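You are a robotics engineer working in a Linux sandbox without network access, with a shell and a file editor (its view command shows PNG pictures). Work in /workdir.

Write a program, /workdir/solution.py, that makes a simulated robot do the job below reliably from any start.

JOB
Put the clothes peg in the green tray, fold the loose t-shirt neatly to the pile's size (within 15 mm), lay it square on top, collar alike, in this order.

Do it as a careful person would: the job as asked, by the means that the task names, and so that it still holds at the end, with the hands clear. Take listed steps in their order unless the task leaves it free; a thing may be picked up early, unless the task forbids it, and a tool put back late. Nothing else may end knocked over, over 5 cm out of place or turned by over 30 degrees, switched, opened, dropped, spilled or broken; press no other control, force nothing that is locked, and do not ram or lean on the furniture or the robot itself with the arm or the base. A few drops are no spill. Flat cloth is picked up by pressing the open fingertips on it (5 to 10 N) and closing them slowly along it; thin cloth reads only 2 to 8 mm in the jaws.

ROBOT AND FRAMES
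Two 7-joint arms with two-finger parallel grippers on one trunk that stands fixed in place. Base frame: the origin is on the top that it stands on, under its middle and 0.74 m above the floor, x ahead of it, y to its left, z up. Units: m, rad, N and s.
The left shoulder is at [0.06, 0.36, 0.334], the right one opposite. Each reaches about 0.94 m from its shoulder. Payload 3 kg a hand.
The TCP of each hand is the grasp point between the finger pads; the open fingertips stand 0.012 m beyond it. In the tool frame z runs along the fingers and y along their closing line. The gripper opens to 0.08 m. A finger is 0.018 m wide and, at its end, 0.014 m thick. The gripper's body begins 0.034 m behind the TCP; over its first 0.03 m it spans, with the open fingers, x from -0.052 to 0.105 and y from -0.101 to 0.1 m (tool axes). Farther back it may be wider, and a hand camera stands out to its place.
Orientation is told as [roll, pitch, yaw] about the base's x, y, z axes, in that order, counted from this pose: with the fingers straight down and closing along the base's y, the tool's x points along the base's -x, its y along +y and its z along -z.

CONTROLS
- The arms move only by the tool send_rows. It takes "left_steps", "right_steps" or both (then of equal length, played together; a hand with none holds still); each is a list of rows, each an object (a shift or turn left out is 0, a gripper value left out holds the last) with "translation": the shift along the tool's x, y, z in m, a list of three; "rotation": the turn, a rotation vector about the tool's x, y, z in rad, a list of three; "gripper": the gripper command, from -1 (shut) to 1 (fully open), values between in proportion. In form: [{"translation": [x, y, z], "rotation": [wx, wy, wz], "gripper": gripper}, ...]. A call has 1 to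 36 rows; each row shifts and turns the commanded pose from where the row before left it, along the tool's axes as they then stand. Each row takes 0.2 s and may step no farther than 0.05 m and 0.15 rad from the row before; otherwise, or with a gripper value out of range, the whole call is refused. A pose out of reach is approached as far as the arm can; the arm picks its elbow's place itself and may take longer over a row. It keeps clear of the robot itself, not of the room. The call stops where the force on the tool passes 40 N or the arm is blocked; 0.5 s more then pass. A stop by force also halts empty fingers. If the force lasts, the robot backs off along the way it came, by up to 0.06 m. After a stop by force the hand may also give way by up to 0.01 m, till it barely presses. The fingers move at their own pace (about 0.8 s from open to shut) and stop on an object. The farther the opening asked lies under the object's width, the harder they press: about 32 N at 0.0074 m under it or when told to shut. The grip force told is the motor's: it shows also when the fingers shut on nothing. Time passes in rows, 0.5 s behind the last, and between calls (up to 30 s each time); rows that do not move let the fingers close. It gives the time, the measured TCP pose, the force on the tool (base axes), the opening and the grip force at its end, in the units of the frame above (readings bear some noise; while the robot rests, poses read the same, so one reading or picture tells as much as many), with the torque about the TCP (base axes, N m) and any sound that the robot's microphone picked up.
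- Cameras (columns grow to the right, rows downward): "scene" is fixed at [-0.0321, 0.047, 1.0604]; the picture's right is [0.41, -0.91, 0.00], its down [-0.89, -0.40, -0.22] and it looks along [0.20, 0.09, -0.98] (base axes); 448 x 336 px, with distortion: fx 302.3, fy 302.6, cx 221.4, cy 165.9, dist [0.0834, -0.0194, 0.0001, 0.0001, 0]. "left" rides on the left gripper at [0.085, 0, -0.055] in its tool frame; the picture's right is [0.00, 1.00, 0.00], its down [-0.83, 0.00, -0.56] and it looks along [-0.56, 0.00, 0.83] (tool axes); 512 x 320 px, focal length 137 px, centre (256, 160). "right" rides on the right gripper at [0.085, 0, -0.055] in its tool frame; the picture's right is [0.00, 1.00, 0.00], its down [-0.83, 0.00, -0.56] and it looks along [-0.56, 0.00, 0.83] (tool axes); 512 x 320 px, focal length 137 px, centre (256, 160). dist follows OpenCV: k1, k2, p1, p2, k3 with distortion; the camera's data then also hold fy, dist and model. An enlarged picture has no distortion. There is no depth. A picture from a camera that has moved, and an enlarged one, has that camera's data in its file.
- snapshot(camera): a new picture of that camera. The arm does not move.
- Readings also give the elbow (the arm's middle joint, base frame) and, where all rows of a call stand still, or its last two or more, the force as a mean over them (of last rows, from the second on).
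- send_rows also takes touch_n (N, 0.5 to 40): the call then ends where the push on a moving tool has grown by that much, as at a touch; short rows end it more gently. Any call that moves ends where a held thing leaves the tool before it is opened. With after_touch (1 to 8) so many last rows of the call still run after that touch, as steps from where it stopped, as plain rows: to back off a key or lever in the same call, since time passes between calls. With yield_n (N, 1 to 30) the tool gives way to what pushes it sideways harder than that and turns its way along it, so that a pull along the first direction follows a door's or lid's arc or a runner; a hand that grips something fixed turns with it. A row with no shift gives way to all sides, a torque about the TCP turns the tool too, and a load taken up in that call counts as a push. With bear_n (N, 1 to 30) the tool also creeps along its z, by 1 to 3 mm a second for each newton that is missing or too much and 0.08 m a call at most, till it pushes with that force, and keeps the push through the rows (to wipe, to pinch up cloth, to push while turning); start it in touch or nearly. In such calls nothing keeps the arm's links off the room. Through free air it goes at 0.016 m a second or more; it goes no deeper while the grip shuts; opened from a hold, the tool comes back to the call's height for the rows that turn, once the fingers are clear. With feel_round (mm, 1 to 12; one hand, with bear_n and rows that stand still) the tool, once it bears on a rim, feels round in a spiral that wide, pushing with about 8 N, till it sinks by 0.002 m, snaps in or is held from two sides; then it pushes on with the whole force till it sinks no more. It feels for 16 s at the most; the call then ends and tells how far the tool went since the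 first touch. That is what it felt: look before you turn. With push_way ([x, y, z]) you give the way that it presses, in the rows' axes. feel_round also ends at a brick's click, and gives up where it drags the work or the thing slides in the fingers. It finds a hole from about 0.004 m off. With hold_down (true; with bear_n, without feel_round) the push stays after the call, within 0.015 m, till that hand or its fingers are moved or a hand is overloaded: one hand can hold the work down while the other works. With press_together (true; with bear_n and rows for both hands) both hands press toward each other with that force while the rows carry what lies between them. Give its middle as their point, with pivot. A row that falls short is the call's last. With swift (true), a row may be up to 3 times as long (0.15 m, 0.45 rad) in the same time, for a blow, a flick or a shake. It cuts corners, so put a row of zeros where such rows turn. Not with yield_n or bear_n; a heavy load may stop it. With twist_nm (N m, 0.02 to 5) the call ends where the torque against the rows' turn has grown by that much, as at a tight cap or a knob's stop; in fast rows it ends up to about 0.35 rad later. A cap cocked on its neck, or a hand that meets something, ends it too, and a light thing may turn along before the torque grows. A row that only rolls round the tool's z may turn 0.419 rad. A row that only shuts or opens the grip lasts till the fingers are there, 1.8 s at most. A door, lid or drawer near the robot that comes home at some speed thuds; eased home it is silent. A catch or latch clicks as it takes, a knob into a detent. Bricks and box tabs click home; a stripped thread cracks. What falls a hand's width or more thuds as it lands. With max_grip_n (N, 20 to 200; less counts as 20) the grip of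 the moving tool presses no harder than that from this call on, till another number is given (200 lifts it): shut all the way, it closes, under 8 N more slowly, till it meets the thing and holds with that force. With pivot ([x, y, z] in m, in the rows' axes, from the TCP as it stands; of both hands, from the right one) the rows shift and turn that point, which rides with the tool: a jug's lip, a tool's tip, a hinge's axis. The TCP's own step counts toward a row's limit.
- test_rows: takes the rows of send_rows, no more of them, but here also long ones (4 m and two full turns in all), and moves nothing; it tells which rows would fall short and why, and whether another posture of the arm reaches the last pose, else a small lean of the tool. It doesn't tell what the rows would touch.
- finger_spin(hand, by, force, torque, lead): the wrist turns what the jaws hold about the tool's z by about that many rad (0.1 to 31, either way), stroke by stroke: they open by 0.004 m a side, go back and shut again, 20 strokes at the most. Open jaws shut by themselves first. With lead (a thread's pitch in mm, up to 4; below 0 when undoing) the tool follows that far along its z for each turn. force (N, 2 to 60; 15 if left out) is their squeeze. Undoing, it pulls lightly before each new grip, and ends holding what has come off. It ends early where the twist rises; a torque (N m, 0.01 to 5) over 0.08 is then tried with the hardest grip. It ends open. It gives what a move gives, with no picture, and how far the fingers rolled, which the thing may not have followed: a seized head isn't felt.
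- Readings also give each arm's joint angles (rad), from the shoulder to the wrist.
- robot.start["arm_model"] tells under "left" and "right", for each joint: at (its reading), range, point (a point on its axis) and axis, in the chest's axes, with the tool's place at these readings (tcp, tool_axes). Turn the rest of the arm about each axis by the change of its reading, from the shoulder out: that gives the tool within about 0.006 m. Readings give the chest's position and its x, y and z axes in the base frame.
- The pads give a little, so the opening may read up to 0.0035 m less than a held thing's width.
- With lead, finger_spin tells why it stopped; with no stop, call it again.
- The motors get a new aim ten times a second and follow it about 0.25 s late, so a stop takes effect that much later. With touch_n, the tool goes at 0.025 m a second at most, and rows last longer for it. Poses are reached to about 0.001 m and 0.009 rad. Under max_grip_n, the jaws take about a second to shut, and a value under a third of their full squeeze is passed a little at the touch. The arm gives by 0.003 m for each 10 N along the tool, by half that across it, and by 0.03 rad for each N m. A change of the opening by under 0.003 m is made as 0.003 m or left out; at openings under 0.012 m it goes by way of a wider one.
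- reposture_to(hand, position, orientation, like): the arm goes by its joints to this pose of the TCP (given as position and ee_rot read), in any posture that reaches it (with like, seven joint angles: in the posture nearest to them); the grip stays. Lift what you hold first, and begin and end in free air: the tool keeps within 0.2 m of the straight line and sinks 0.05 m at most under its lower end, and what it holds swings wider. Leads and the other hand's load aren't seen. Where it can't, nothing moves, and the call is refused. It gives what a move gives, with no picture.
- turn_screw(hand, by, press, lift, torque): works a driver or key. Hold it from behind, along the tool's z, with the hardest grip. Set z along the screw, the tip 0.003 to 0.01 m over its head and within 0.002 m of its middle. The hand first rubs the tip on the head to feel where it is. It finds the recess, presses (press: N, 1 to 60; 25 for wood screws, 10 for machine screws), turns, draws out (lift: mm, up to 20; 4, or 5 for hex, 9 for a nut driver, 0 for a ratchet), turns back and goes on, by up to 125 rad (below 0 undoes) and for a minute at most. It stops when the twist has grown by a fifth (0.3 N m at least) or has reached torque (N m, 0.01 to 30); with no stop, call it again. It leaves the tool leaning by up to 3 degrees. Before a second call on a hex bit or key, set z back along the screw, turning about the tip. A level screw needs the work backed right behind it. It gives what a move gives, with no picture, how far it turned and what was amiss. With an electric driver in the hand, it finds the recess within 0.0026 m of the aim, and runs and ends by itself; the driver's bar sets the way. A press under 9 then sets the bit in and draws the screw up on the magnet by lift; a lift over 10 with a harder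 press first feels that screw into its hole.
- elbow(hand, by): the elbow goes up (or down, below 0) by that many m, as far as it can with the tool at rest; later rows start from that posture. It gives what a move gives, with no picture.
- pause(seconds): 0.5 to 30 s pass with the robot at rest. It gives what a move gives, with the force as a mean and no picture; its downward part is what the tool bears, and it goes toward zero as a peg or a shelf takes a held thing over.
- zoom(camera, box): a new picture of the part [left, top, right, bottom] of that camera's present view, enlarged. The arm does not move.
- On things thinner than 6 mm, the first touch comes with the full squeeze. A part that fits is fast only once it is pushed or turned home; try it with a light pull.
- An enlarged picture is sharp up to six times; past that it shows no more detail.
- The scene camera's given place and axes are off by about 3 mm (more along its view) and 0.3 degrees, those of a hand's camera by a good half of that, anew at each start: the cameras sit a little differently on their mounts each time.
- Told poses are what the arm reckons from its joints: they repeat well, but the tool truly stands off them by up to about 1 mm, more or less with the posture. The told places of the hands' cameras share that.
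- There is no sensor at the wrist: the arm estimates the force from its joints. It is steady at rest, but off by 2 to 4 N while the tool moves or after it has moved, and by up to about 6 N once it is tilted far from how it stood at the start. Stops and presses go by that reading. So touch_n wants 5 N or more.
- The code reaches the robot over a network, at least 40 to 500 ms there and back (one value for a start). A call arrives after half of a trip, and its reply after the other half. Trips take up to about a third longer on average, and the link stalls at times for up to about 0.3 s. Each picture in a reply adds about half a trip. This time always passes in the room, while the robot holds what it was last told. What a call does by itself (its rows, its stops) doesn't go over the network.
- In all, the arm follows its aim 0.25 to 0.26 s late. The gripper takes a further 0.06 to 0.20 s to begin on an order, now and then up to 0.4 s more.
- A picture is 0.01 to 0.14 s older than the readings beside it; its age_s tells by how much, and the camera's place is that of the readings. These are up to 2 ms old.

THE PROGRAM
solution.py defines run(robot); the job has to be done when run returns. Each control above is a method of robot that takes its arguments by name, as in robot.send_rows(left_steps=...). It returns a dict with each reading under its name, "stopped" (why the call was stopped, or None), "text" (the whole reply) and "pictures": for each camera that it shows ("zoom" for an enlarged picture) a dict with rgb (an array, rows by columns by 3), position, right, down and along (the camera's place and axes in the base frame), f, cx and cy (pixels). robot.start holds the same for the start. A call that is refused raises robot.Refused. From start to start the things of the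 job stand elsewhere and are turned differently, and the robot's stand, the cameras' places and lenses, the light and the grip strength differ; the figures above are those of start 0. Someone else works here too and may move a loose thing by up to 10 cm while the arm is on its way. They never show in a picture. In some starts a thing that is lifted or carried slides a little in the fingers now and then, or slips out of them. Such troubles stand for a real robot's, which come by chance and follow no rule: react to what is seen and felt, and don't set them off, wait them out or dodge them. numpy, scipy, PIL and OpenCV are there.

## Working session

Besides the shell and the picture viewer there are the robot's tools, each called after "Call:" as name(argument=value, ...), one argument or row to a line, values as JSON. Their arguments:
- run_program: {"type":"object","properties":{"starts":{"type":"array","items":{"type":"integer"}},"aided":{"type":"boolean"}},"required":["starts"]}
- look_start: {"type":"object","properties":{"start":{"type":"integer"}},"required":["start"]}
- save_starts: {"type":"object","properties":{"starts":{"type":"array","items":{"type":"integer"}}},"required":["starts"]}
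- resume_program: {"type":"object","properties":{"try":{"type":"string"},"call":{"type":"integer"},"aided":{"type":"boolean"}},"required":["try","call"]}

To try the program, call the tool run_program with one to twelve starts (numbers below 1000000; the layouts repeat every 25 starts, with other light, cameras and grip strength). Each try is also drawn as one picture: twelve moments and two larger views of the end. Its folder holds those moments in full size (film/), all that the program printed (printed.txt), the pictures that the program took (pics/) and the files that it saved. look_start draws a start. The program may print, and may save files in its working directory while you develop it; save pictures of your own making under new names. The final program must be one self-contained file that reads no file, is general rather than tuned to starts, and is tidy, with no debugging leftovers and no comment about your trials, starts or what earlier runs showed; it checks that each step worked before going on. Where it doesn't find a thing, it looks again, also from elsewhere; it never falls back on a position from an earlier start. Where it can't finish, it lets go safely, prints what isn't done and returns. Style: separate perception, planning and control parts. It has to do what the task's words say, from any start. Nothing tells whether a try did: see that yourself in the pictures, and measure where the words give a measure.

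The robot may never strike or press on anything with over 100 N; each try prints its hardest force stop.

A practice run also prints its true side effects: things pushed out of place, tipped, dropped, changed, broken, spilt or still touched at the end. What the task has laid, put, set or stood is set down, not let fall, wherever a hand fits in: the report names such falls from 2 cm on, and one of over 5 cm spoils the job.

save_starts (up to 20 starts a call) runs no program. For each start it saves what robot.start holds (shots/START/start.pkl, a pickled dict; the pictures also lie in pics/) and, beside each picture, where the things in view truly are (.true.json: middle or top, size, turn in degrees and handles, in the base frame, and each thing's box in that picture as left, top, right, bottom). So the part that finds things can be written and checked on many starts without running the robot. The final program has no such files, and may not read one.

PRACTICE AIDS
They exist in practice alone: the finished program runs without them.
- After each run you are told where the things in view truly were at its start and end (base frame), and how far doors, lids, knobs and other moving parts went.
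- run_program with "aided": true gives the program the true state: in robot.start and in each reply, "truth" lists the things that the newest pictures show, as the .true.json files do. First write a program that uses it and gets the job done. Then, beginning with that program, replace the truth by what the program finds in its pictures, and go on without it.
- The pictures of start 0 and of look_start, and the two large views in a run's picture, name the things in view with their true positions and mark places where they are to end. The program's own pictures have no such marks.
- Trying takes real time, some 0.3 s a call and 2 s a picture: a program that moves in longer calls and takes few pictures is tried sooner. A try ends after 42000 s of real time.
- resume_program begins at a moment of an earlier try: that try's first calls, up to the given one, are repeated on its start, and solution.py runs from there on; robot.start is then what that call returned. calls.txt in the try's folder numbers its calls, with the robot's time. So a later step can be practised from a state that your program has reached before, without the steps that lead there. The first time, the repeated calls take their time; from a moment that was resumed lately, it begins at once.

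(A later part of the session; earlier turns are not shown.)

```bash
cd /workdir; cat src/50_plan.py
```

```text
# ================================================================ planning: the room and where things can go

SHIRT_EDGE = np.array([(0, 0.159), (0.08, 0.159), (0.16, 0.159), (0.25, 0.2), (0.33, 0.24), (0.385, 0.15), (0.41, 0.09),
                       (0.43, 0.04)])
SPREAD_EDGE = np.array([(-0.01, 0.16), (0.08, 0.16), (0.16, 0.17), (0.25, 0.21), (0.33, 0.24), (0.36, 0.15),
                        (0.38, 0.05)])
RUMPLED_EDGE = np.array([(0.0, 0.16), (0.08, 0.16), (0.17, 0.18), (0.26, 0.18)])
TRAIL_EDGE = np.array([(-0.09, 0.03), (-0.03, 0.06), (0.04, 0.09), (0.11, 0.1), (0.2, 0.1)])
STACKING_EDGE = np.array([(-0.06, 0.06), (0.46, 0.1)])
FINGERS_AT_HEM = [(-0.035, 0.15)]
EDGE_INSET, SIDE_INSET, RUMPLED_LENGTH = 0.024, 0.017, 0.24
SPREAD_SPAN, SPREAD_DEPTH, HANG_DRAG = 0.45, 0.33, 0.32


def covered_by(edge):
    """Points all over a shape of which one edge is given; the other one is its mirror image."""
    return np.vstack([edge * [1, share] for share in (1, 0.72, 0.36, 0, -0.36, -0.72, -1)])


def area_points(box, spacing=0.04):
    grid = np.meshgrid(*[np.linspace(-s / 2, s / 2, math.ceil(s / spacing) + 1) for s in box.size])
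    return box.world(np.stack(grid, -1).reshape(-1, 2))


def moved(box, centre, angle=None):
    return Box(centre, box.angle if angle is None else angle, box.size, box.height)


class Room:
    """The table and what stands on it. The wall runs behind the long edge that is farther from the pile."""

    def __init__(self, table, pile, tray, others):
        if table.size[1] > table.size[0]:
            table = Box(table.centre, table.angle + math.pi / 2, table.size[::-1])
        if table.local(pile.centre)[1] > 0:
            table = Box(table.centre, table.angle + math.pi, table.size)
        self.table, self.pile, self.pile_home, self.tray, self.others = table, pile, pile, tray, others

    def things(self):
        return [self.pile, self.tray, *self.others]

    @contextlib.contextmanager
    def without(self, name):
        """For the time being, the pile or the tray is no obstacle to the hands."""
        thing = getattr(self, name)
        setattr(self, name, Box(thing.centre, thing.angle, thing.size, -1.0))
        try:
            yield
        finally:
            setattr(self, name, thing)

    def level(self, point):
        return max([thing.height for thing in self.things() if thing.gap(point) < 0.02], default=0.0)

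    def wall_gap(self, points):
        """Distance from the wall, which is set back a little over the table's length."""
        local = self.table.local(points)
        inside = self.table.size[0] / 2 - 0.03 - np.abs(local[..., 0])
        before = self.table.size[1] / 2 - 0.015 - local[..., 1]
        jamb = np.hypot(np.maximum(inside, 0), np.maximum(before, 0)) + np.minimum(np.maximum(inside, before), 0)
        return np.minimum(before + 0.095, jamb)

    def fixed_gap(self, points):
        """Distance from everything on the table but the pile."""
        gaps = [dist(points, base) - BASE_RADIUS for base in SHOULDER.values()]
        gaps.append(dist(points, POST_FOOT) - POST_RADIUS)
        return np.min(gaps + [thing.gap(points) for thing in [self.tray, *self.others]], 0)

    def ease(self, hand, points):
        """A rule of thumb for how far (m) points lie inside the area in which a hand can pinch."""
        reach = dist(points, SHOULDER[hand])
        return np.min([reach - 0.2, 0.8 - reach, dist(points, SHOULDER[OTHER[hand]]) - 0.2,
                       dist(points, POST_FOOT) - 0.125, self.wall_gap(points) - 0.11, points[..., 0] - 0.04,
                       *[thing.gap(points) - 0.08 for thing in self.others]], 0)

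    def pair_ease(self, left, right):
        """The same for both hands at once, whose arms must not cross."""
        gaps, sides = [], []
        for point, start, end in ((left, SHOULDER["right"], right), (right, SHOULDER["left"], left)):
            arm = end - start
            share = np.clip(((point - start) * arm).sum(-1) / (arm * arm).sum(-1), 0, 1)
            gaps.append(dist(point, start + share[..., None] * arm))
            sides.append((left_of(arm) * (point - start)).sum(-1))
        apart = np.where((sides[0] < 0) & (sides[1] > 0), -1, 1) * np.minimum(*gaps)
        return np.min([self.ease("left", left), self.ease("right", right), (apart - 0.03) / 2], 0)


class Placements:
    """All ways to put a frame on the table before the robot, thinned out by one demand after another."""

    def __init__(self, room, step, turn):
        grid = np.meshgrid(np.arange(0.04, 0.72, step), np.arange(-0.5, 0.5, step), np.radians(np.arange(0, 360, turn)))
        self.room, self.origin, self.angle = room, np.stack(grid[:2], -1).reshape(-1, 2), grid[2].ravel()
        self.least, self.total = np.full(len(self.angle), 1.0), np.zeros(len(self.angle))
        self.demand(-room.table.gap(self.origin))

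    def at(self, along, across):
        way = direction(self.angle)
        return self.origin + along * way + across * left_of(way)

    def demand(self, margin):
        self.least, self.total = np.minimum(self.least, margin), self.total + np.minimum(margin, 0.06)
        self.keep(self.least >= min(-0.025, self.least.max() - 0.02))

    def keep(self, chosen):
        self.origin, self.angle = self.origin[chosen], self.angle[chosen]
        self.least, self.total = self.least[chosen], self.total[chosen]

    def pair(self, along, across):
        """Ease with the left hand at that place and the right hand at its mirror image."""
        return self.room.pair_ease(self.at(along, across), self.at(along, -across))

    def clear(self, points, with_pile):
        """Demands that points lie free of other things."""
        self.keep(np.argsort(-self.score())[:6000])
        cover = np.stack([self.at(*point) for point in points], 1)
        from_pile = self.room.pile.gap(cover) if with_pile else 1
        self.demand(np.minimum(self.room.fixed_gap(cover) + 0.005, from_pile).min(1))

    def score(self):
        return self.least + 0.007 * self.total

    def best(self, count=1):
        """The best frames that differ from each other, each with its least margin."""
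        score, chosen = self.score(), []
        while len(chosen) < count and score.max() > -1:
            i = score.argmax()
            chosen.append((Box(self.origin[i], self.angle[i], (0, 0)), self.least[i]))
            score[dist(self.origin, self.origin[i]) + 0.2 * np.abs(wrap(self.angle - self.angle[i])) < 0.035] = -1
        return chosen


def flat_places(room, side, with_pile=True):
    """Where the shirt can be laid by its hem, the left hand on the given side, and then be folded and taken away."""
    places, corner = Placements(room, 0.0125, 5), BODY_WIDTH / 2 - 0.01
    places.demand(places.pair(0.017, side * corner))
    places.demand(places.pair(0.4, side * corner) + 0.03)
    for sign in (1, -1):
        for point in ((0.017, sign * corner), (0.3, sign * 0.205), (0.385, sign * 0.074)):
            places.demand(-room.table.gap(places.at(*point)))
        ends = [(places.at(0.017, sign * a), places.at(0.3, sign * b)) for a, b in ((corner, 0.205), (0.04, -0.015))]
        places.demand(np.max([np.min([room.pair_ease(*two[::order]) for two in ends], 0) for order in (1, -1)], 0))
    for grip, goal in ((0.39, -0.04), (0.17, 0.445)):
        places.demand(np.max([np.minimum(places.pair(grip, s * 0.07), places.pair(goal, s * 0.07))
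                              for s in (1, -1)], 0))
    places.demand(0.06 * np.cos(heading(room.pile.centre - places.at(0.2, 0)) - places.angle))
    places.clear(covered_by(np.r_[FINGERS_AT_HEM, SHIRT_EDGE]), with_pile)
    places.clear(covered_by(STACKING_EDGE), False)
    return places


def swap_places(room, side):
    """Where the shirt can be put down by its hem, rumpled, so that the hands can change corners."""
    places, corner = Placements(room, 0.02, 10), BODY_WIDTH / 2 - 0.01
    for sign in (1, -1):
        places.demand(places.pair(0.017, sign * corner))
        places.demand(-room.table.gap(places.at(0, sign * corner)) - 0.01)
        places.demand(0.03 - room.table.gap(places.at(RUMPLED_LENGTH, sign * corner)))
    places.demand(places.pair(RUMPLED_LENGTH, side * corner) + 0.02)
    places.clear(covered_by(np.r_[FINGERS_AT_HEM, RUMPLED_EDGE]), True)
    return places


def spread_places(room, side, with_pile=True):
    """Where the shirt can be laid by two far corners so that its trailing end can be taken up next."""
    places = Placements(room, 0.02, 10)
    places.demand(places.pair(SPREAD_DEPTH, side * SPREAD_SPAN / 2) + 0.01)
    places.demand(places.pair(0.02, side * 0.15))
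    places.demand(places.pair(-0.05, side * SPREAD_SPAN / 2) + 0.045)
    for sign in (1, -1):
        places.demand(-room.table.gap(places.at(0, sign * 0.16)) - 0.01)
        places.demand(-room.table.gap(places.at(SPREAD_DEPTH, sign * SPREAD_SPAN / 2)) - 0.005)
    places.clear(covered_by(SPREAD_EDGE), with_pile)
    return places


def hang_places(room, holder, near):
    """Where one hand can let the shirt's lowest point touch down and draw it out, for the other hand to take."""
    places = Placements(room, 0.02, 10)
    places.demand(room.ease(holder, places.at(-0.07, 0)) + 0.01)
    for tail in ((0.0, 0.0), (0.1, 0.04), (0.1, -0.04)):
        hands = {holder: places.at(HANG_DRAG, 0), OTHER[holder]: places.at(*tail)}
        places.demand(room.pair_ease(**hands))
        places.demand(-room.table.gap(places.at(*tail)) - 0.04)
    towards = unit(SHOULDER[holder] - SHOULDER[OTHER[holder]])
    places.demand(0.1 * direction(places.angle) @ towards - 0.01)
    places.clear(covered_by(TRAIL_EDGE), True)
    places.least = np.minimum(places.least, 0.05) - 0.05 * dist(places.at(0.19, 0), near)
    return places


# ================================================================ planning: moves

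HOVER, PINCH_HEIGHT, BITE, BOTH_LAYERS = 0.115, 0.0138, 0.032, 0.0026
PINCH_TURNS, CROSS_GRIPS, LAST_ROLL, FINGER_ROOM = (0.0, math.pi / 2), (0.072, 0.076), 0.35, 0.037


class Move:
    """Waypoints of one hand or both from taking hold to letting go, how far each may be bent, and how to let go.

    Hanging cloth is left to come to rest before the landing, which is made of so many last waypoints.
    The retreat gives the stops after the wipe: what share of it the hand has gone back, and how far it has risen."""

    def __init__(self, paths, slack, step=0.035, inward=(0.0, 0.0), thickness=0.0, release=0.02, wipe=(0.0, 0.0),
                 twist=0.7, either_way=True, landing=0, retreat=((0.0, 0.04),)):
        self.paths, self.slack = {hand: np.array(path) for hand, path in paths.items()}, list(slack)
        self.step, self.inward, self.release, self.wipe = step, np.array(inward), release, np.array(wipe)
        self.thickness, self.twist, self.either_way, self.landing = thickness, twist, either_way, landing
        self.retreat = np.array([pose(-back * self.wipe, rise, 0.0) for back, rise in retreat])

    def pinch_start(self, grip):
        """The pose of the open hand, and how far it goes along the fingers' line as they close.

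        At an edge the inner finger thus stands still, so that it does not draw the cloth along."""
        line = tool_axes(grip[3:])[:, 1]
        sweep = np.clip(2 * line[:2] @ self.inward, -1, 1) * BITE / 2
        return np.r_[grip[:3] - sweep * line + [0, 0, tip_rise(grip[4])], grip[3:]], sweep

    def landing_spot(self):
        return np.mean([path[[-1 - self.landing, -1], :2] for path in self.paths.values()], (0, 1))

    def in_full(self):
        """The paths with two more waypoints at each end: free air, where two hands keep well apart, and the approach
        before the hold; the wipe and free air after letting go."""
        paths = {}
        for hand, path in self.paths.items():
            wiped = path[-1] + pose(self.wipe, 0.0, 0.0)
            ends = np.array([raised(end, end[2] + HOVER * (end[2] < HOVER)) for end in (path[0], wiped)])
            if len(self.paths) == 2:
                apart = (path - self.paths[OTHER[hand]])[[0, -1], :2]
                ends[:, :2] += unit(apart) * np.maximum(0.24 - dist(apart, 0), 0)[:, None] / 2
            approach = raised(path[0], min(path[0, 2] + 0.04, ends[0, 2]))
            paths[hand] = np.vstack([ends[0], approach, path, wiped, ends[1]])
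        return paths, [LOW, self.slack[0], *self.slack, self.slack[-1], LOW]


def bar(left, right, z):
    """The line between the two hands: its middle, height, heading from right to left, and half its length."""
    return np.r_[(left + right) / 2, z, math.pi / 2 + wrap(heading(left - right) - math.pi / 2), dist(left, right) / 2]


def bar_in(frame, along, across, z):
    """The bar with the left hand at that place in a frame and the right hand at its mirror image."""
    return bar(frame.world([along, across]), frame.world([along, -across]), z)


def paths_of(bars):
    """Waypoints of both hands for a series of bars; the fingers close across the bar."""
    return {hand: [pose(b[:2] + sign * b[4] * direction(b[3]), b[2], b[3]) for b in bars]
            for hand, sign in zip(HANDS, (1, -1))}


def lift_to(start, goal, lean=(0.0, 0.0)):
    """Bars that rise from start to the height of goal and turn over to it."""
    first = start + np.r_[lean, 0.5 * (goal[2] - start[2]), 0, 0]
    top = np.r_[0.75 * first[:2] + 0.25 * goal[:2], goal[2], start[3], (start[4] + goal[4]) / 2]
    legs = math.ceil(abs(goal[3] - start[3]) / 0.5 + 1e-6)
    return [first, *np.linspace(top, goal, legs + 1)]


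def clear_of_things(room, point, inward):
    """How a pinch round a point has to be shifted inward to keep the fingers off other things."""
    shifts = np.arange(0, 0.09, 0.006)[:, None] * inward
    gaps = np.minimum(room.fixed_gap(point + shifts), room.pile.gap(point + shifts) + 0.005)
    return shifts[np.argmax(np.minimum(gaps, FINGER_ROOM))]


def pinch_pose(room, corner, turn):
    """A hold just inside a corner."""
    point = corner.point + 0.014 * corner.inward
    return pose(point + clear_of_things(room, point, corner.inward), PINCH_HEIGHT, heading(corner.inward) + turn)


def hem_in_reach(room, hem):
    """The corners of a hem, each counted as lying farther in if something stands too close to it."""
    inward = unit(left_of(hem[1] - hem[0]))
    return tuple(a + clear_of_things(room, a + SIDE_INSET * unit(b - a) + (EDGE_INSET - BITE / 2) * inward, inward)
                 for a, b in (hem, hem[::-1]))


def hang_move(hand, grip, frame):
    """Lifts the shirt by one point till it hangs free, then draws it out on the table with its lowest point last."""
    yaw = grip[5] + wrap(frame.angle - grip[5], math.pi)
    stops = [(-0.07, 0.58), (-0.07, 0.53), (HANG_DRAG, 0.22)]
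    path = [grip, raised(grip, 0.3)] + [pose(frame.world([along, 0]), z, yaw) for along, z in stops]
    return Move({hand: path}, [PINCHING, ALOFT, ALOFT, ALOFT, ALOFT], step=0.045)


def spread_move(grips, span, frame, side):
    """Draws two held points apart in the air and lays what hangs between them on the table."""
< truncated lines 293-456 >
... = bar(*hem_corners(frame, side), 0)[3] - bar(*grips, 0)[3]
        return abs(turn) - 40 * min(self.room.pair_ease(*grips), 0)

    def laying_holds(self, hem, face_up):
        """For each folding place, the grips by which a hem has to be taken for the shirt to land there face down."""
        return [(hem[::-side if face_up else side], frame, side) for frame, side in self.folding]

    def turning_moves(self, hem, face_up):
        """Moves that put the hem down on its way to a folding place, for the hands to take it anew; the easiest first.

        Each is given with where the hem then lies and whether the face is then up."""
        options = []
        for grab, (frame, side) in itertools.product((1, -1), 2 * (self.swapping + self.spreading)):
            after = hem_corners(frame, 1), face_up == (grab == side)
            onward = min(self.hardship(*hold) for hold in self.laying_holds(*after))
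            move = hem_move(*hem[::grab], unit(left_of(hem[1] - hem[0])), frame, side, RUMPLED_LENGTH)
            options.append((max(self.hardship(hem[::grab], frame, side), onward) + 0.5 * onward, move, after))
        return {move: after for _, move, after in sorted(options, key=lambda option: option[0])}


def handover_place(room, cloth):
    """A free spot on the table that both hands reach, as a box without size."""
    spots = area_points(WORK_AREA, 0.02)
    margins = [-room.table.gap(spots), room.fixed_gap(spots), room.pile.gap(spots), 0.03 - cloth.depth(spots),
               *[room.ease(hand, spots) for hand in HANDS]]
    return Box(spots[np.argmax(np.min(margins, 0))], 0.0, (0, 0))


def peg_moves(planner, peg, place, tries=4000):
    """Takes the peg across and sets it down along a place, as square and upright as the room allows."""
    shares = planner.random.uniform(-1, 1, (5, tries)) * (planner.random.random((5, tries)) < 0.7)
    roll, pitch, turn, skew, offset = shares * np.array([0.25, 0.7, 0.6, 0.4, 0.024])[:, None]
    yaw = peg.angle + turn + math.pi * (np.arange(tries) % 2)
    z, paths, worths = 0.0145 + tip_rise(pitch) + 0.03 * np.abs(roll), [], []
    for hand in HANDS:
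        sweep = wrap(heading(place.centre - SHOULDER[hand]) - heading(peg.centre - SHOULDER[hand]))
        end = yaw + sweep + wrap(place.angle + skew - yaw - sweep, math.pi) * place.size.any()
        grip = peg.centre + offset[:, None] * direction(yaw - turn)
        goal = place.centre + offset[:, None] * direction(end)
        stops = ((grip, z, yaw), (grip, 0.13, yaw), (goal, 0.2, end), (goal, z + 0.006, end))
        paths.append(np.stack([poses_of(*stop, pitch, roll) for stop in stops], 1))
        spare = planner.standing_spare({hand: paths[-1][:, [0, 1, 3]]}) + [0, 0.015, 0]
        worths.append(np.minimum(spare.min(-1), 0.02) - np.array([0.007, 0.008, 0.007, 0.005, 0.006]) @ np.abs(shares))
    return (Move({HANDS[i // tries]: paths[i // tries][i % tries]}, [RIGID, LOW, LOW, (0.1, 0.15, 0.1)], step=0.045,
                 release=0.028, twist=0.0, either_way=False) for i in np.argsort(-np.concatenate(worths)))


# ================================================================ planning: sliding the tray and the pile

MOST_SLANT, MOST_CURVE, FINGER_REACH, PUSH_LEAN = 0.5, 6.0, 0.003, 0.4


def tray_parking_place(room, cloth):
    """If the tray leaves no room to fold the shirt, a place aside to which it can be slid straight; else None."""
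    if any(flat_places(room, side, False).least.max() > -0.007 for side in (1, -1)):
        return None
    bare = copy.copy(room)
    bare.tray = moved(room.tray, POST_FOOT - 1)
    needed = [places_for(bare, side, False).best()[0][0].world(covered_by(edge))
              for places_for, edge in ((flat_places, SHIRT_EDGE), (spread_places, SPREAD_EDGE)) for side in (1, -1)]
    spots = area_points(room.table, 0.025)
    ways = np.linspace(room.tray.centre, spots, 16)
    gaps = np.min([bare.fixed_gap(ways), room.pile.gap(ways), -room.table.gap(ways), -cloth.depth(ways)], 0) - 0.08
    ease = np.max([room.ease(hand, ways).min(0) for hand in HANDS], 0)
    possible = (gaps.min(0) >= np.minimum(gaps[0], 0)) & (ease > 0)
    aside = dist(spots[:, None], np.vstack([*needed, area_points(room.pile)])).min(1)
    worth = np.minimum(aside, 0.18) - 0.05 * dist(spots, room.tray.centre)
    return moved(room.tray, spots[possible][worth[possible].argmax()]) if possible.any() else None


def tray_moves(tray, goal):
    """Slides the tray with the open fingertips on its floor, one on each side of the peg."""
    turn = wrap(goal.angle - tray.angle, math.pi)
    ends = [pose(tray.centre, 0.013, tray.angle), pose(goal.centre, 0.013, tray.angle + turn)]
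    return [Move({hand: np.linspace(*ends, 4)}, [RIGID] * 4, twist=0.0) for hand in HANDS]


def arc_places(starts, ends, count):
    """Even steps of a slide round one fixed centre from one place (x, y, angle) to another: centres and angles."""
    starts, change, shares = starts[..., None, :], (ends - starts)[..., None, :], np.linspace(0, 1, count)
    shift, turn = change[..., :2], change[..., 2]
    chord = dist(shift, 0) * shares * np.sinc(shares * turn / (2 * math.pi)) / np.sinc(turn / (2 * math.pi))
    way = direction(heading(shift) + (shares - 1) * turn / 2)
    return starts[..., :2] + chord[..., None] * way, starts[..., 2] + shares * turn


def pile_gap(room, centres, angles, cloth):
    """Room (m) round the pile at many places; cloth is the outline of the loose shirt."""
    outlines = [cut(thing.corners()[[0, 1, 2, 3, 0]], [5] * 4) for thing in (room.tray, *room.others)]
    points = np.vstack([*SHOULDER.values(), POST_FOOT, *outlines, cloth[::1 + len(cloth) // 40]])
    radii, way = np.r_[BASE_RADIUS, BASE_RADIUS, POST_RADIUS, np.zeros(len(points) - 3)], direction(angles)
    over = [np.abs(axis @ points.T - (axis * centres).sum(-1, keepdims=True)) - size / 2
            for axis, size in zip((way, left_of(way)), room.pile.size)]
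    gaps = np.hypot(*np.maximum(over, 0)) + np.minimum(np.maximum(*over), 0) - radii
    return np.minimum(gaps.min(-1), -room.table.gap(centres) - 0.085)


def parking_place(room, cloth):
    """Where the pile leaves enough room to spread and fold the shirt, as near its home as can be."""
    home, scores = room.pile_home, []
    spots = area_points(Box(home.centre, room.table.angle, (0.599, 0.279)), 0.02)
    in_reach = np.max([room.ease(hand, spots) for hand in HANDS], 0) > 0.02
    spots = np.vstack([room.pile.centre, spots[in_reach & (pile_gap(room, spots, home.angle, cloth) > 0.015)]])
    for places_for, edge in ((flat_places, SHIRT_EDGE), (spread_places, SPREAD_EDGE)):
        by_side = []
        for places in (places_for(room, side, False) for side in (1, -1)):
            places.keep(np.argsort(-places.least)[:200])
            cover = np.stack([places.at(*point) for point in covered_by(edge)], 1)
            by_side.append([np.minimum(places.least, moved(home, s).gap(cover).min(1) - 0.012).max() for s in spots])
        scores.append(np.max(by_side, 0))
    effort = 0.02 * dist(spots, home.centre) + 0.004 * (dist(spots, room.pile.centre) > 0)
    return moved(home, spots[np.argmax(np.minimum(scores, 0.03).T @ [1, 0.5] - effort)])


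def stacking_place(package, pile):
    """The pile in line before the fold of the folded shirt."""
    return moved(pile, package.at(-0.04 - pile.size[0] / 2, 0), package.frame.angle)


class Sliding:
    """Finds a way of few strokes by which one hand at a time slides the pile to a goal, past the other things."""

    def __init__(self, planner, goal, tolerance, cloth=np.empty((0, 2))):
        self.planner, self.room, self.goal, self.cloth = planner, planner.room, goal, cloth
        self.tolerance = np.array(tolerance)[[0, 0, 1]]
        ends, random = np.array([self.place(goal), self.place(self.room.pile)]), np.random.default_rng(0)
        places = ends[0] + random.random((3000, 1)) ** 1.5 * (ends[1] - ends[0])
        places += random.normal(0, (0.08, 0.08, 0.35), (3000, 3))
        misses = np.array([miss for miss in itertools.product((0, -0.4, 0.4, -0.8, 0.8), repeat=3)
                           if math.hypot(*miss[:2]) < 0.85])
        free = places[pile_gap(self.room, places[:, :2], places[:, 2], cloth) > 0][:450]
        self.places = np.vstack([ends[0] + misses * self.tolerance, free])
        self.at_end = np.r_[misses ** 2 @ [3, 3, 2], np.full(len(free), np.inf)]
        self.costs = np.array([self.stroke_costs(start) for start in self.places])

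    def place(self, pile):
        return np.r_[pile.centre, self.goal.angle + wrap(pile.angle - self.goal.angle)]

    def miss(self):
        """How far the pile is from the goal, as a share of what is allowed."""
        off = (self.place(self.room.pile) - self.place(self.goal)) / self.tolerance
        return max(dist(off[:2], 0), abs(off[2]))

    def stroke_costs(self, start):
        """The effort and risk of a stroke from one place to each of the others."""
        costs, possible = np.full(len(self.places), np.inf), self.possible(start, self.places)
        ends = self.places[possible]
        gaps = pile_gap(self.room, *arc_places(start, ends, 7), self.cloth)
        gap = gaps[:, 1:].min(1) - np.minimum(gaps[:, 0], 0)
        poses = self.hand_poses(start, ends)
        wrists = poses[..., :2] + 0.2 * poses[..., 4:5] * direction(poses[..., 5])
        ease = np.max([np.minimum(self.room.ease(hand, wrists), dist(wrists, SHOULDER[hand]) - self.NEAREST).min(1)
                       for hand in HANDS], 0)
        risk = 80 * np.maximum(0.02 - np.minimum(gap, ease + 0.01), 0) + self.risk(start, ends)
        costs[possible] = np.where((gap > -0.005) & (ease > -0.03), 1 + 3 * dist(ends[:, :2], start[:2]) + risk, np.inf)
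        return costs

    def moves_in_reach(self, start, end):
        return (move for move in self.moves(start, end) if self.planner.standing_spare(move.paths).min() > -0.003)

    def way(self, first_costs):
        """The places on the best way from the pile to the goal, by their numbers."""
        to_go = self.at_end
        for _ in range(7):
            to_go = np.minimum(self.at_end, (self.costs + to_go).min(1))
        if np.isinf(first_costs + to_go).all():
            raise NoRoom("there is no way for the pile")
        stops = [np.argmin(first_costs + to_go)]
        while to_go[stops[-1]] < self.at_end[stops[-1]]:
            stops.append(np.argmin(self.costs[stops[-1]] + to_go))
        return stops

    def next_stroke(self):
        """Where the next stroke takes the pile, the hand's route and the idle arm's posture."""
        pile, start = self.room.pile, self.place(self.room.pile)
        first_costs = self.stroke_costs(start)
        with self.room.without("pile"):
            for _ in range(300):
                stops = self.way(first_costs)
                end = self.places[stops[0]]
                hard = [leg for leg in zip(stops, stops[1:]) if not any(self.moves_in_reach(*self.places[list(leg)]))]
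                if hard:
                    self.costs[tuple(zip(*hard))] = np.inf
                    continue
                with contextlib.suppress(NoRoom):
                    _, route, idle = self.planner.choose(self.moves_in_reach(start, end), most=4)
                    return moved(pile, end[:2], end[2]), route, idle
                first_costs[stops[0]] = np.inf
        raise NoRoom("there is no way for the pile")


class Dragging(Sliding):
    """Strokes with the open fingertips on top of the bare pile. They creep on it, so they go farther than it does."""

    NEAREST = 0.2

    def possible(self, start, ends):
        return (dist(ends[..., :2], start[:2]) < 0.2) & (np.abs(ends[..., 2] - start[2]) < 0.8)

    def risk(self, start, ends):
        return 0.5 * (ends[..., 2] - start[2]) ** 2

    def hand_poses(self, start, ends):
        centres, angles = arc_places(start, ends, 4)
        shift = centres[..., -1:, :] - start[:2]
        touch = centres + np.linspace(-0.1, 0.02, 4)[:, None] * shift + np.linspace(0, 0.003, 4)[:, None] * unit(shift)
        return poses_of(touch, PILE_HEIGHT + 0.008, 1.3 * (angles - angles.mean(-1, keepdims=True)))

    def moves(self, start, end):
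        path = self.hand_poses(start, end)
        middle = path[:, :2].mean(0)
        hands = sorted(HANDS, key=lambda hand: abs(dist(middle, SHOULDER[hand]) - 0.5))
        return [Move({hand: path + [0, 0, 0, 0, lean, heading(middle - SHOULDER[hand])]}, [RIGID] * 4, twist=0.5,
                     either_way=False) for lean in (0.0, 0.3, 0.5, 0.7) for hand in hands]


class Pushing(Sliding):
    """Strokes with the open fingers against a side of the pile; the hand leans back to clear what lies on it."""

    NEAREST = 0.275

    def pushed_side(self, start, ends):
        """The side that is pushed: its heading from the pile's, its depth, half its width, and how far to the left
        of its middle the push has to act. Then how near the stroke comes to what friction allows, 1 being the most."""
        shift, turn = ends[..., :2] - start[:2], ends[..., 2] - start[2]
        own = wrap(heading(shift) - start[2] - turn / 2)
        quarter = np.round(own / (math.pi / 2)).astype(int)
        depth, half = self.room.pile.size[[quarter % 2, 1 - quarter % 2]] / 2
        slant, curve = own - quarter * math.pi / 2, turn / np.maximum(dist(shift, 0), 1e-6)
        offset = -depth * (0.7 * np.tan(slant) + 0.9 * depth * curve)
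        strain = np.abs([slant / MOST_SLANT, curve / MOST_CURVE, offset / (half - 0.04)]).max(0)
        return quarter * math.pi / 2, depth, half, offset, strain

    def possible(self, start, ends):
        strain = self.pushed_side(start, ends)[-1]
        return (dist(ends[:, :2], start[:2]) < 0.3) & (np.abs(ends[:, 2] - start[2]) < 1.0) & (strain < 1)

    def risk(self, start, ends):
        finger_gap = self.room.fixed_gap(self.hand_poses(start, ends)[..., :2]).min(-1)
        shortness = np.maximum(1 - dist(ends[:, :2], start[:2]) / 0.09, 0)
        return 2.5 * self.pushed_side(start, ends)[-1] ** 4 + 1.5 * shortness + np.where(finger_gap > 0.055, 0, np.inf)

    def hand_poses(self, start, ends):
        side, depth, half, offset, _ = (np.asarray(value)[..., None] for value in self.pushed_side(start, ends))
        centres, angles = arc_places(start, ends, 5)
        steps, back = [0, 0, 1, 2, 3, 4, 4], depth + FINGER_REACH + np.array([0.04, 0, 0, 0, 0, 0, 0.025])
        way, offset = direction(angles[..., steps] + side), np.clip(offset, 0.065 - half, half - 0.065)
        touch = centres[..., steps, :] - back[..., None] * way + offset[..., None] * left_of(way)
        return poses_of(touch, 0.0205, angles[..., steps] + side + math.pi, PUSH_LEAN)

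    def moves(self, start, end):
        return [Move({hand: self.hand_poses(start, end)}, [(0.0, 0.05, 0.0)] * 7, twist=0.0, either_way=False)
                for hand in sorted(HANDS, key=lambda hand: dist(SHOULDER[hand], end[:2]))]
```

```bash
cd /workdir; sed -n 292,458p src/50_plan.py
```

```text
    """Draws two held points apart in the air and lays what hangs between them on the table."""
    across = side * min(span, SPREAD_SPAN) / 2
    stops = [(-0.06, 0.44), (-0.06, 0.33), (SPREAD_DEPTH - 0.05, 0.07), (SPREAD_DEPTH, 0.025)]
    lay = [bar_in(frame, along, across, z) for along, z in stops]
    start = bar(grips["left"][:2], grips["right"][:2], np.mean([grip[2] for grip in grips.values()]))
    lift = lift_to(start, lay[0])
    paths = {hand: np.array(path) for hand, path in paths_of([start, *lift, *lay[1:]]).items()}
    for hand, path in paths.items():
        twist = wrap(grips[hand][5] - start[3], math.pi)
        path[:, 5] += grips[hand][5] - start[3] - twist
        path[1, 5] += twist / 2
        path[0] = grips[hand]
    return Move(paths, [PINCHING] + [ALOFT] * (len(lift) + 1) + [LOW, SETTING_DOWN], step=0.04, release=0.035,
                wipe=0.03 * direction(frame.angle), landing=3)


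def hem_move(left, right, inward, frame, side, length=SHIRT_LENGTH):
    """Lifts the shirt by the corners of its hem and lays it down collar first, with the hem at the frame's origin."""
    grips = [a + SIDE_INSET * unit(b - a) + EDGE_INSET * inward for a, b in ((left, right), (right, left))]
    across = side * (BODY_WIDTH / 2 - SIDE_INSET)
    stops = [(length + 0.015, 0.47), (length + 0.005, 0.43), (0.085, 0.1), (0.0, 0.022)]
    lay = [bar_in(frame, 0.015 + along, across, z) for along, z in stops]
    start = bar(*grips, PINCH_HEIGHT)
    lift = lift_to(start, lay[0], 0.1 * inward)
    return Move(paths_of([start, *lift, *lay[1:]]), [PINCHING] + [ALOFT] * (len(lift) + 1) + [LOW, SETTING_DOWN],
                step=0.04, inward=inward, release=0.018, wipe=-0.03 * direction(frame.angle), landing=3)


def fold_arc(grip, goal, yaw, z_end, steepness):
    rise = steepness * dist(grip, goal) / 2
    heights = [PINCH_HEIGHT, 0.02 + 0.6 * rise, 0.022 + rise, max(0.022 + 0.55 * rise, z_end + 0.01), z_end]
    return [pose(grip + share * (goal - grip), z, yaw) for share, z in zip((0, 0.15, 0.5, 0.85, 1), heights)]


def left_hand_left(moves):
    """Two-handed moves, first those in which the arms cross least."""
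    return sorted(moves, key=lambda move: (move.paths["right"] - move.paths["left"])[:, 1].mean())


def fold_moves(arcs, wipe, **manner):
    """A fold along two arcs, for either sharing of them between the hands."""
    return left_hand_left(Move(dict(zip(HANDS, arcs[::order])), [PINCHING, LOW, LOW, LOW, SETTING_DOWN], step=0.03,
                               inward=unit(wipe), wipe=wipe, **manner) for order in (1, -1))


def sleeve_grip(room, shape, side):
    """Where a sleeve is taken: near its edge, or as much farther in as keeps the fingers off other things."""
    along = 0.315 if side * shape.edge(side, 0.29, 0.32).mean() > BODY_WIDTH / 2 + 0.02 else 0.33
    outer = min(side * shape.edge(side, along - 0.01, along + 0.01).mean() - EDGE_INSET, 0.2)
    grips = np.linspace((along, outer), (along - 0.03, outer - 0.01), 7) * [1, side]
    return grips[np.argmax(np.minimum(room.fixed_gap(shape.frame.world(grips + [0, side * 0.04])), 0.016))]


def side_fold_moves(room, shape, side, lines):
    """Folds one side with its sleeve, so that the fold lies that far across at the hem and at the sleeve."""
    hem = shape.edge(side, 0.015, 0.04).mean() - side * EDGE_INSET
    grips = [(shape.end(-1, hem - side * 0.02, hem).mean() + SIDE_INSET, hem), sleeve_grip(room, shape, side)]
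    arcs = [fold_arc(shape.at(a, c), shape.at(a, 2 * line + side * bend - c), shape.frame.angle, z_end, 0.85)
            for (a, c), line, bend, z_end in zip(grips, lines, (0.013, 0.018), (0.028, 0.034))]
    return fold_moves(arcs, -side * 0.02 * left_of(direction(shape.frame.angle)), thickness=BOTH_LAYERS)


def cross_fold_moves(shape, length):
    """Folds the collar's end of a strip, which keeps the given length, over onto the hem's end.

    The fingers take in the slanting edges of the flaps. The arc is high, so as not to draw the other half along.
    A finger may end up inside a flap, so the cloth is slackened before the hands rise."""
    neck, off_middle = shape.neck()
    line, middle = neck - length - 0.012, (off_middle + shape.middle(neck - 0.08, neck - 0.04).mean()) / 2
    stops, moves = ((0, PINCH_HEIGHT), (0.2, 0.11), (0.55, 0.18), (0.85, 0.125), (1, 0.032)), []
    for half in CROSS_GRIPS:
        arcs = []
        for across in (half, -half):
            shoulder = np.median(shape.end(1, middle + 0.8 * across, middle + 1.1 * across))
            inset = abs(shape.edge(np.sign(across), neck - 0.08, neck - 0.05).mean() - middle) - half
            along = np.clip(shoulder - max(0.028, 1.15 * inset + 0.012), neck - 0.07, neck - 0.036)
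            grip, goal = shape.at(along, middle + across), shape.at(2 * line - along, across)
            arcs.append([pose(grip + share * (goal - grip), z, shape.frame.angle + math.pi / 2) for share, z in stops])
        moves += fold_moves(arcs, -0.03 * direction(shape.frame.angle),
                            retreat=((0.4, 0.004), (0.53, 0.04), (0.67, 0.07)))
    return moves


def stack_moves(package, pile, inset=0.016):
    """Takes the folded shirt by the corners of its fold and draws it up onto the pile, the collar trailing.

    The hands go high enough not to drag the pile along, and so low that the loose ends never hang free."""
    half, end, moves = max(package.width(0.02, 0.05).mean() / 2 - inset, 0.07), 0.013 - pile.size[0] / 2, []
    stops = ((0.14, 0.12), (end + 0.07, 0.125), (end + 0.027, 0.074), (end, 0.032))
    for across in (half, -half):
        bars = [bar_in(package.frame, EDGE_INSET + back, across, z) for back, z in ((0.0, 0.0162), (0.02, 0.08))]
        paths = paths_of(bars + [bar_in(pile, along, across, pile.height + z) for along, z in stops])
        for path in paths.values():
            path[-1][3] = LAST_ROLL * math.sin(pile.angle - path[-1][5])
        moves.append(Move(paths, [PINCHING] + [LEANING] * 5, step=0.025, inward=direction(package.frame.angle),
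                          thickness=1.3 * BOTH_LAYERS, release=0.03, wipe=-0.02 * direction(pile.angle), twist=0.4))
    return left_hand_left(moves)


def ideal_shape(frame, half_width=1.0):
    """The outline that a shirt lying in a frame has once it is folded in to a half width."""
    edge = cut(np.r_[SHIRT_EDGE, SHIRT_EDGE[::-1] * [1, -1], SHIRT_EDGE[:1]], [80] * 16)
    return Shape(frame.world(np.clip(edge, (0.0, -half_width), (1.0, half_width))), frame.centre, frame.angle)


def hem_corners(frame, side):
    """The corners of the hem of a shirt lying in a frame, the one on the given side first."""
    return [frame.world([0, sign * BODY_WIDTH / 2]) for sign in (side, -side)]


class Workplace:
    """Frames in which the shirt can be worked on with the pile where it is, each with the left hand's side."""

    START, LANDING, WHOLE = slice(5), slice(-6, None), slice(None)

    def __init__(self, planner):
        self.planner, self.room = planner, planner.room

    def rehearsed(self, places, steps_at):
        """The best of some places in which the arms have room for all steps; a step is a choice of moves and a part."""
        options = [(margin, frame, side) for side in (1, -1) for frame, margin in places(self.room, side).best(9)]
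        rated = []
        for margin, frame, side in sorted(options, key=lambda option: -option[0]):
            least = margin + 0.015
            for moves, part in steps_at(frame, side):
                least = min(least, self.planner.spare_for(moves, part)) if least > -0.03 else least
            rated.append((least, frame, side))
            if sum(option[0] > 0.006 for option in rated) == 2:
                break
        rated.sort(key=lambda option: -min(option[0], 0.006))
        return [option[1:] for option in rated[:3] if option[0] >= min(rated[0][0] - 0.002, 0.005)]

    def folding(self):
        def steps_at(frame, side):
            flat, strip = ideal_shape(frame), ideal_shape(frame, 0.09)
            package = Shape(strip.outline, frame.world([0.19, 0]), frame.angle + math.pi)
            return [(cross_fold_moves(strip, 0.233)[2:], self.WHOLE),
                    ([hem_move(*hem_corners(frame, side), direction(frame.angle), frame, side)], self.LANDING),
                    (stack_moves(package, stacking_place(package, self.room.pile)), self.WHOLE),
                    *[(side_fold_moves(self.room, flat, sign, (sign * 0.09,) * 2), self.WHOLE) for sign in (1, -1)]]

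        return self.rehearsed(flat_places, steps_at)

    def swapping(self):
        def steps_at(frame, side):
            inward = direction(frame.angle)
            return [([hem_move(*hem_corners(frame, -side), inward, *self.folding[0])], self.WHOLE),
                    ([hem_move(*hem_corners(frame, side), inward, frame, side, RUMPLED_LENGTH)], self.LANDING)]

        return self.rehearsed(swap_places, steps_at)

    def spreading(self):
        def steps_at(frame, side):
            grips = {hand: path[0] for hand, path in paths_of([bar_in(frame, 0.2, side * 0.2, PINCH_HEIGHT)]).items()}
            return [([spread_move(grips, SPREAD_SPAN, frame, side)], self.LANDING),
                    ([hem_move(*hem_corners(frame, side), direction(frame.angle), frame, side)], self.START)]

        return self.rehearsed(spread_places, steps_at)

    def hardship(self, grips, frame, side):
        """A rule of thumb for how hard it is to carry a hem from two grips, the left one first, into a frame."""
        turn = bar(*hem_corners(frame, side), 0)[3] - bar(*grips, 0)[3]
        return abs(turn) - 40 * min(self.room.pair_ease(*grips), 0)
```

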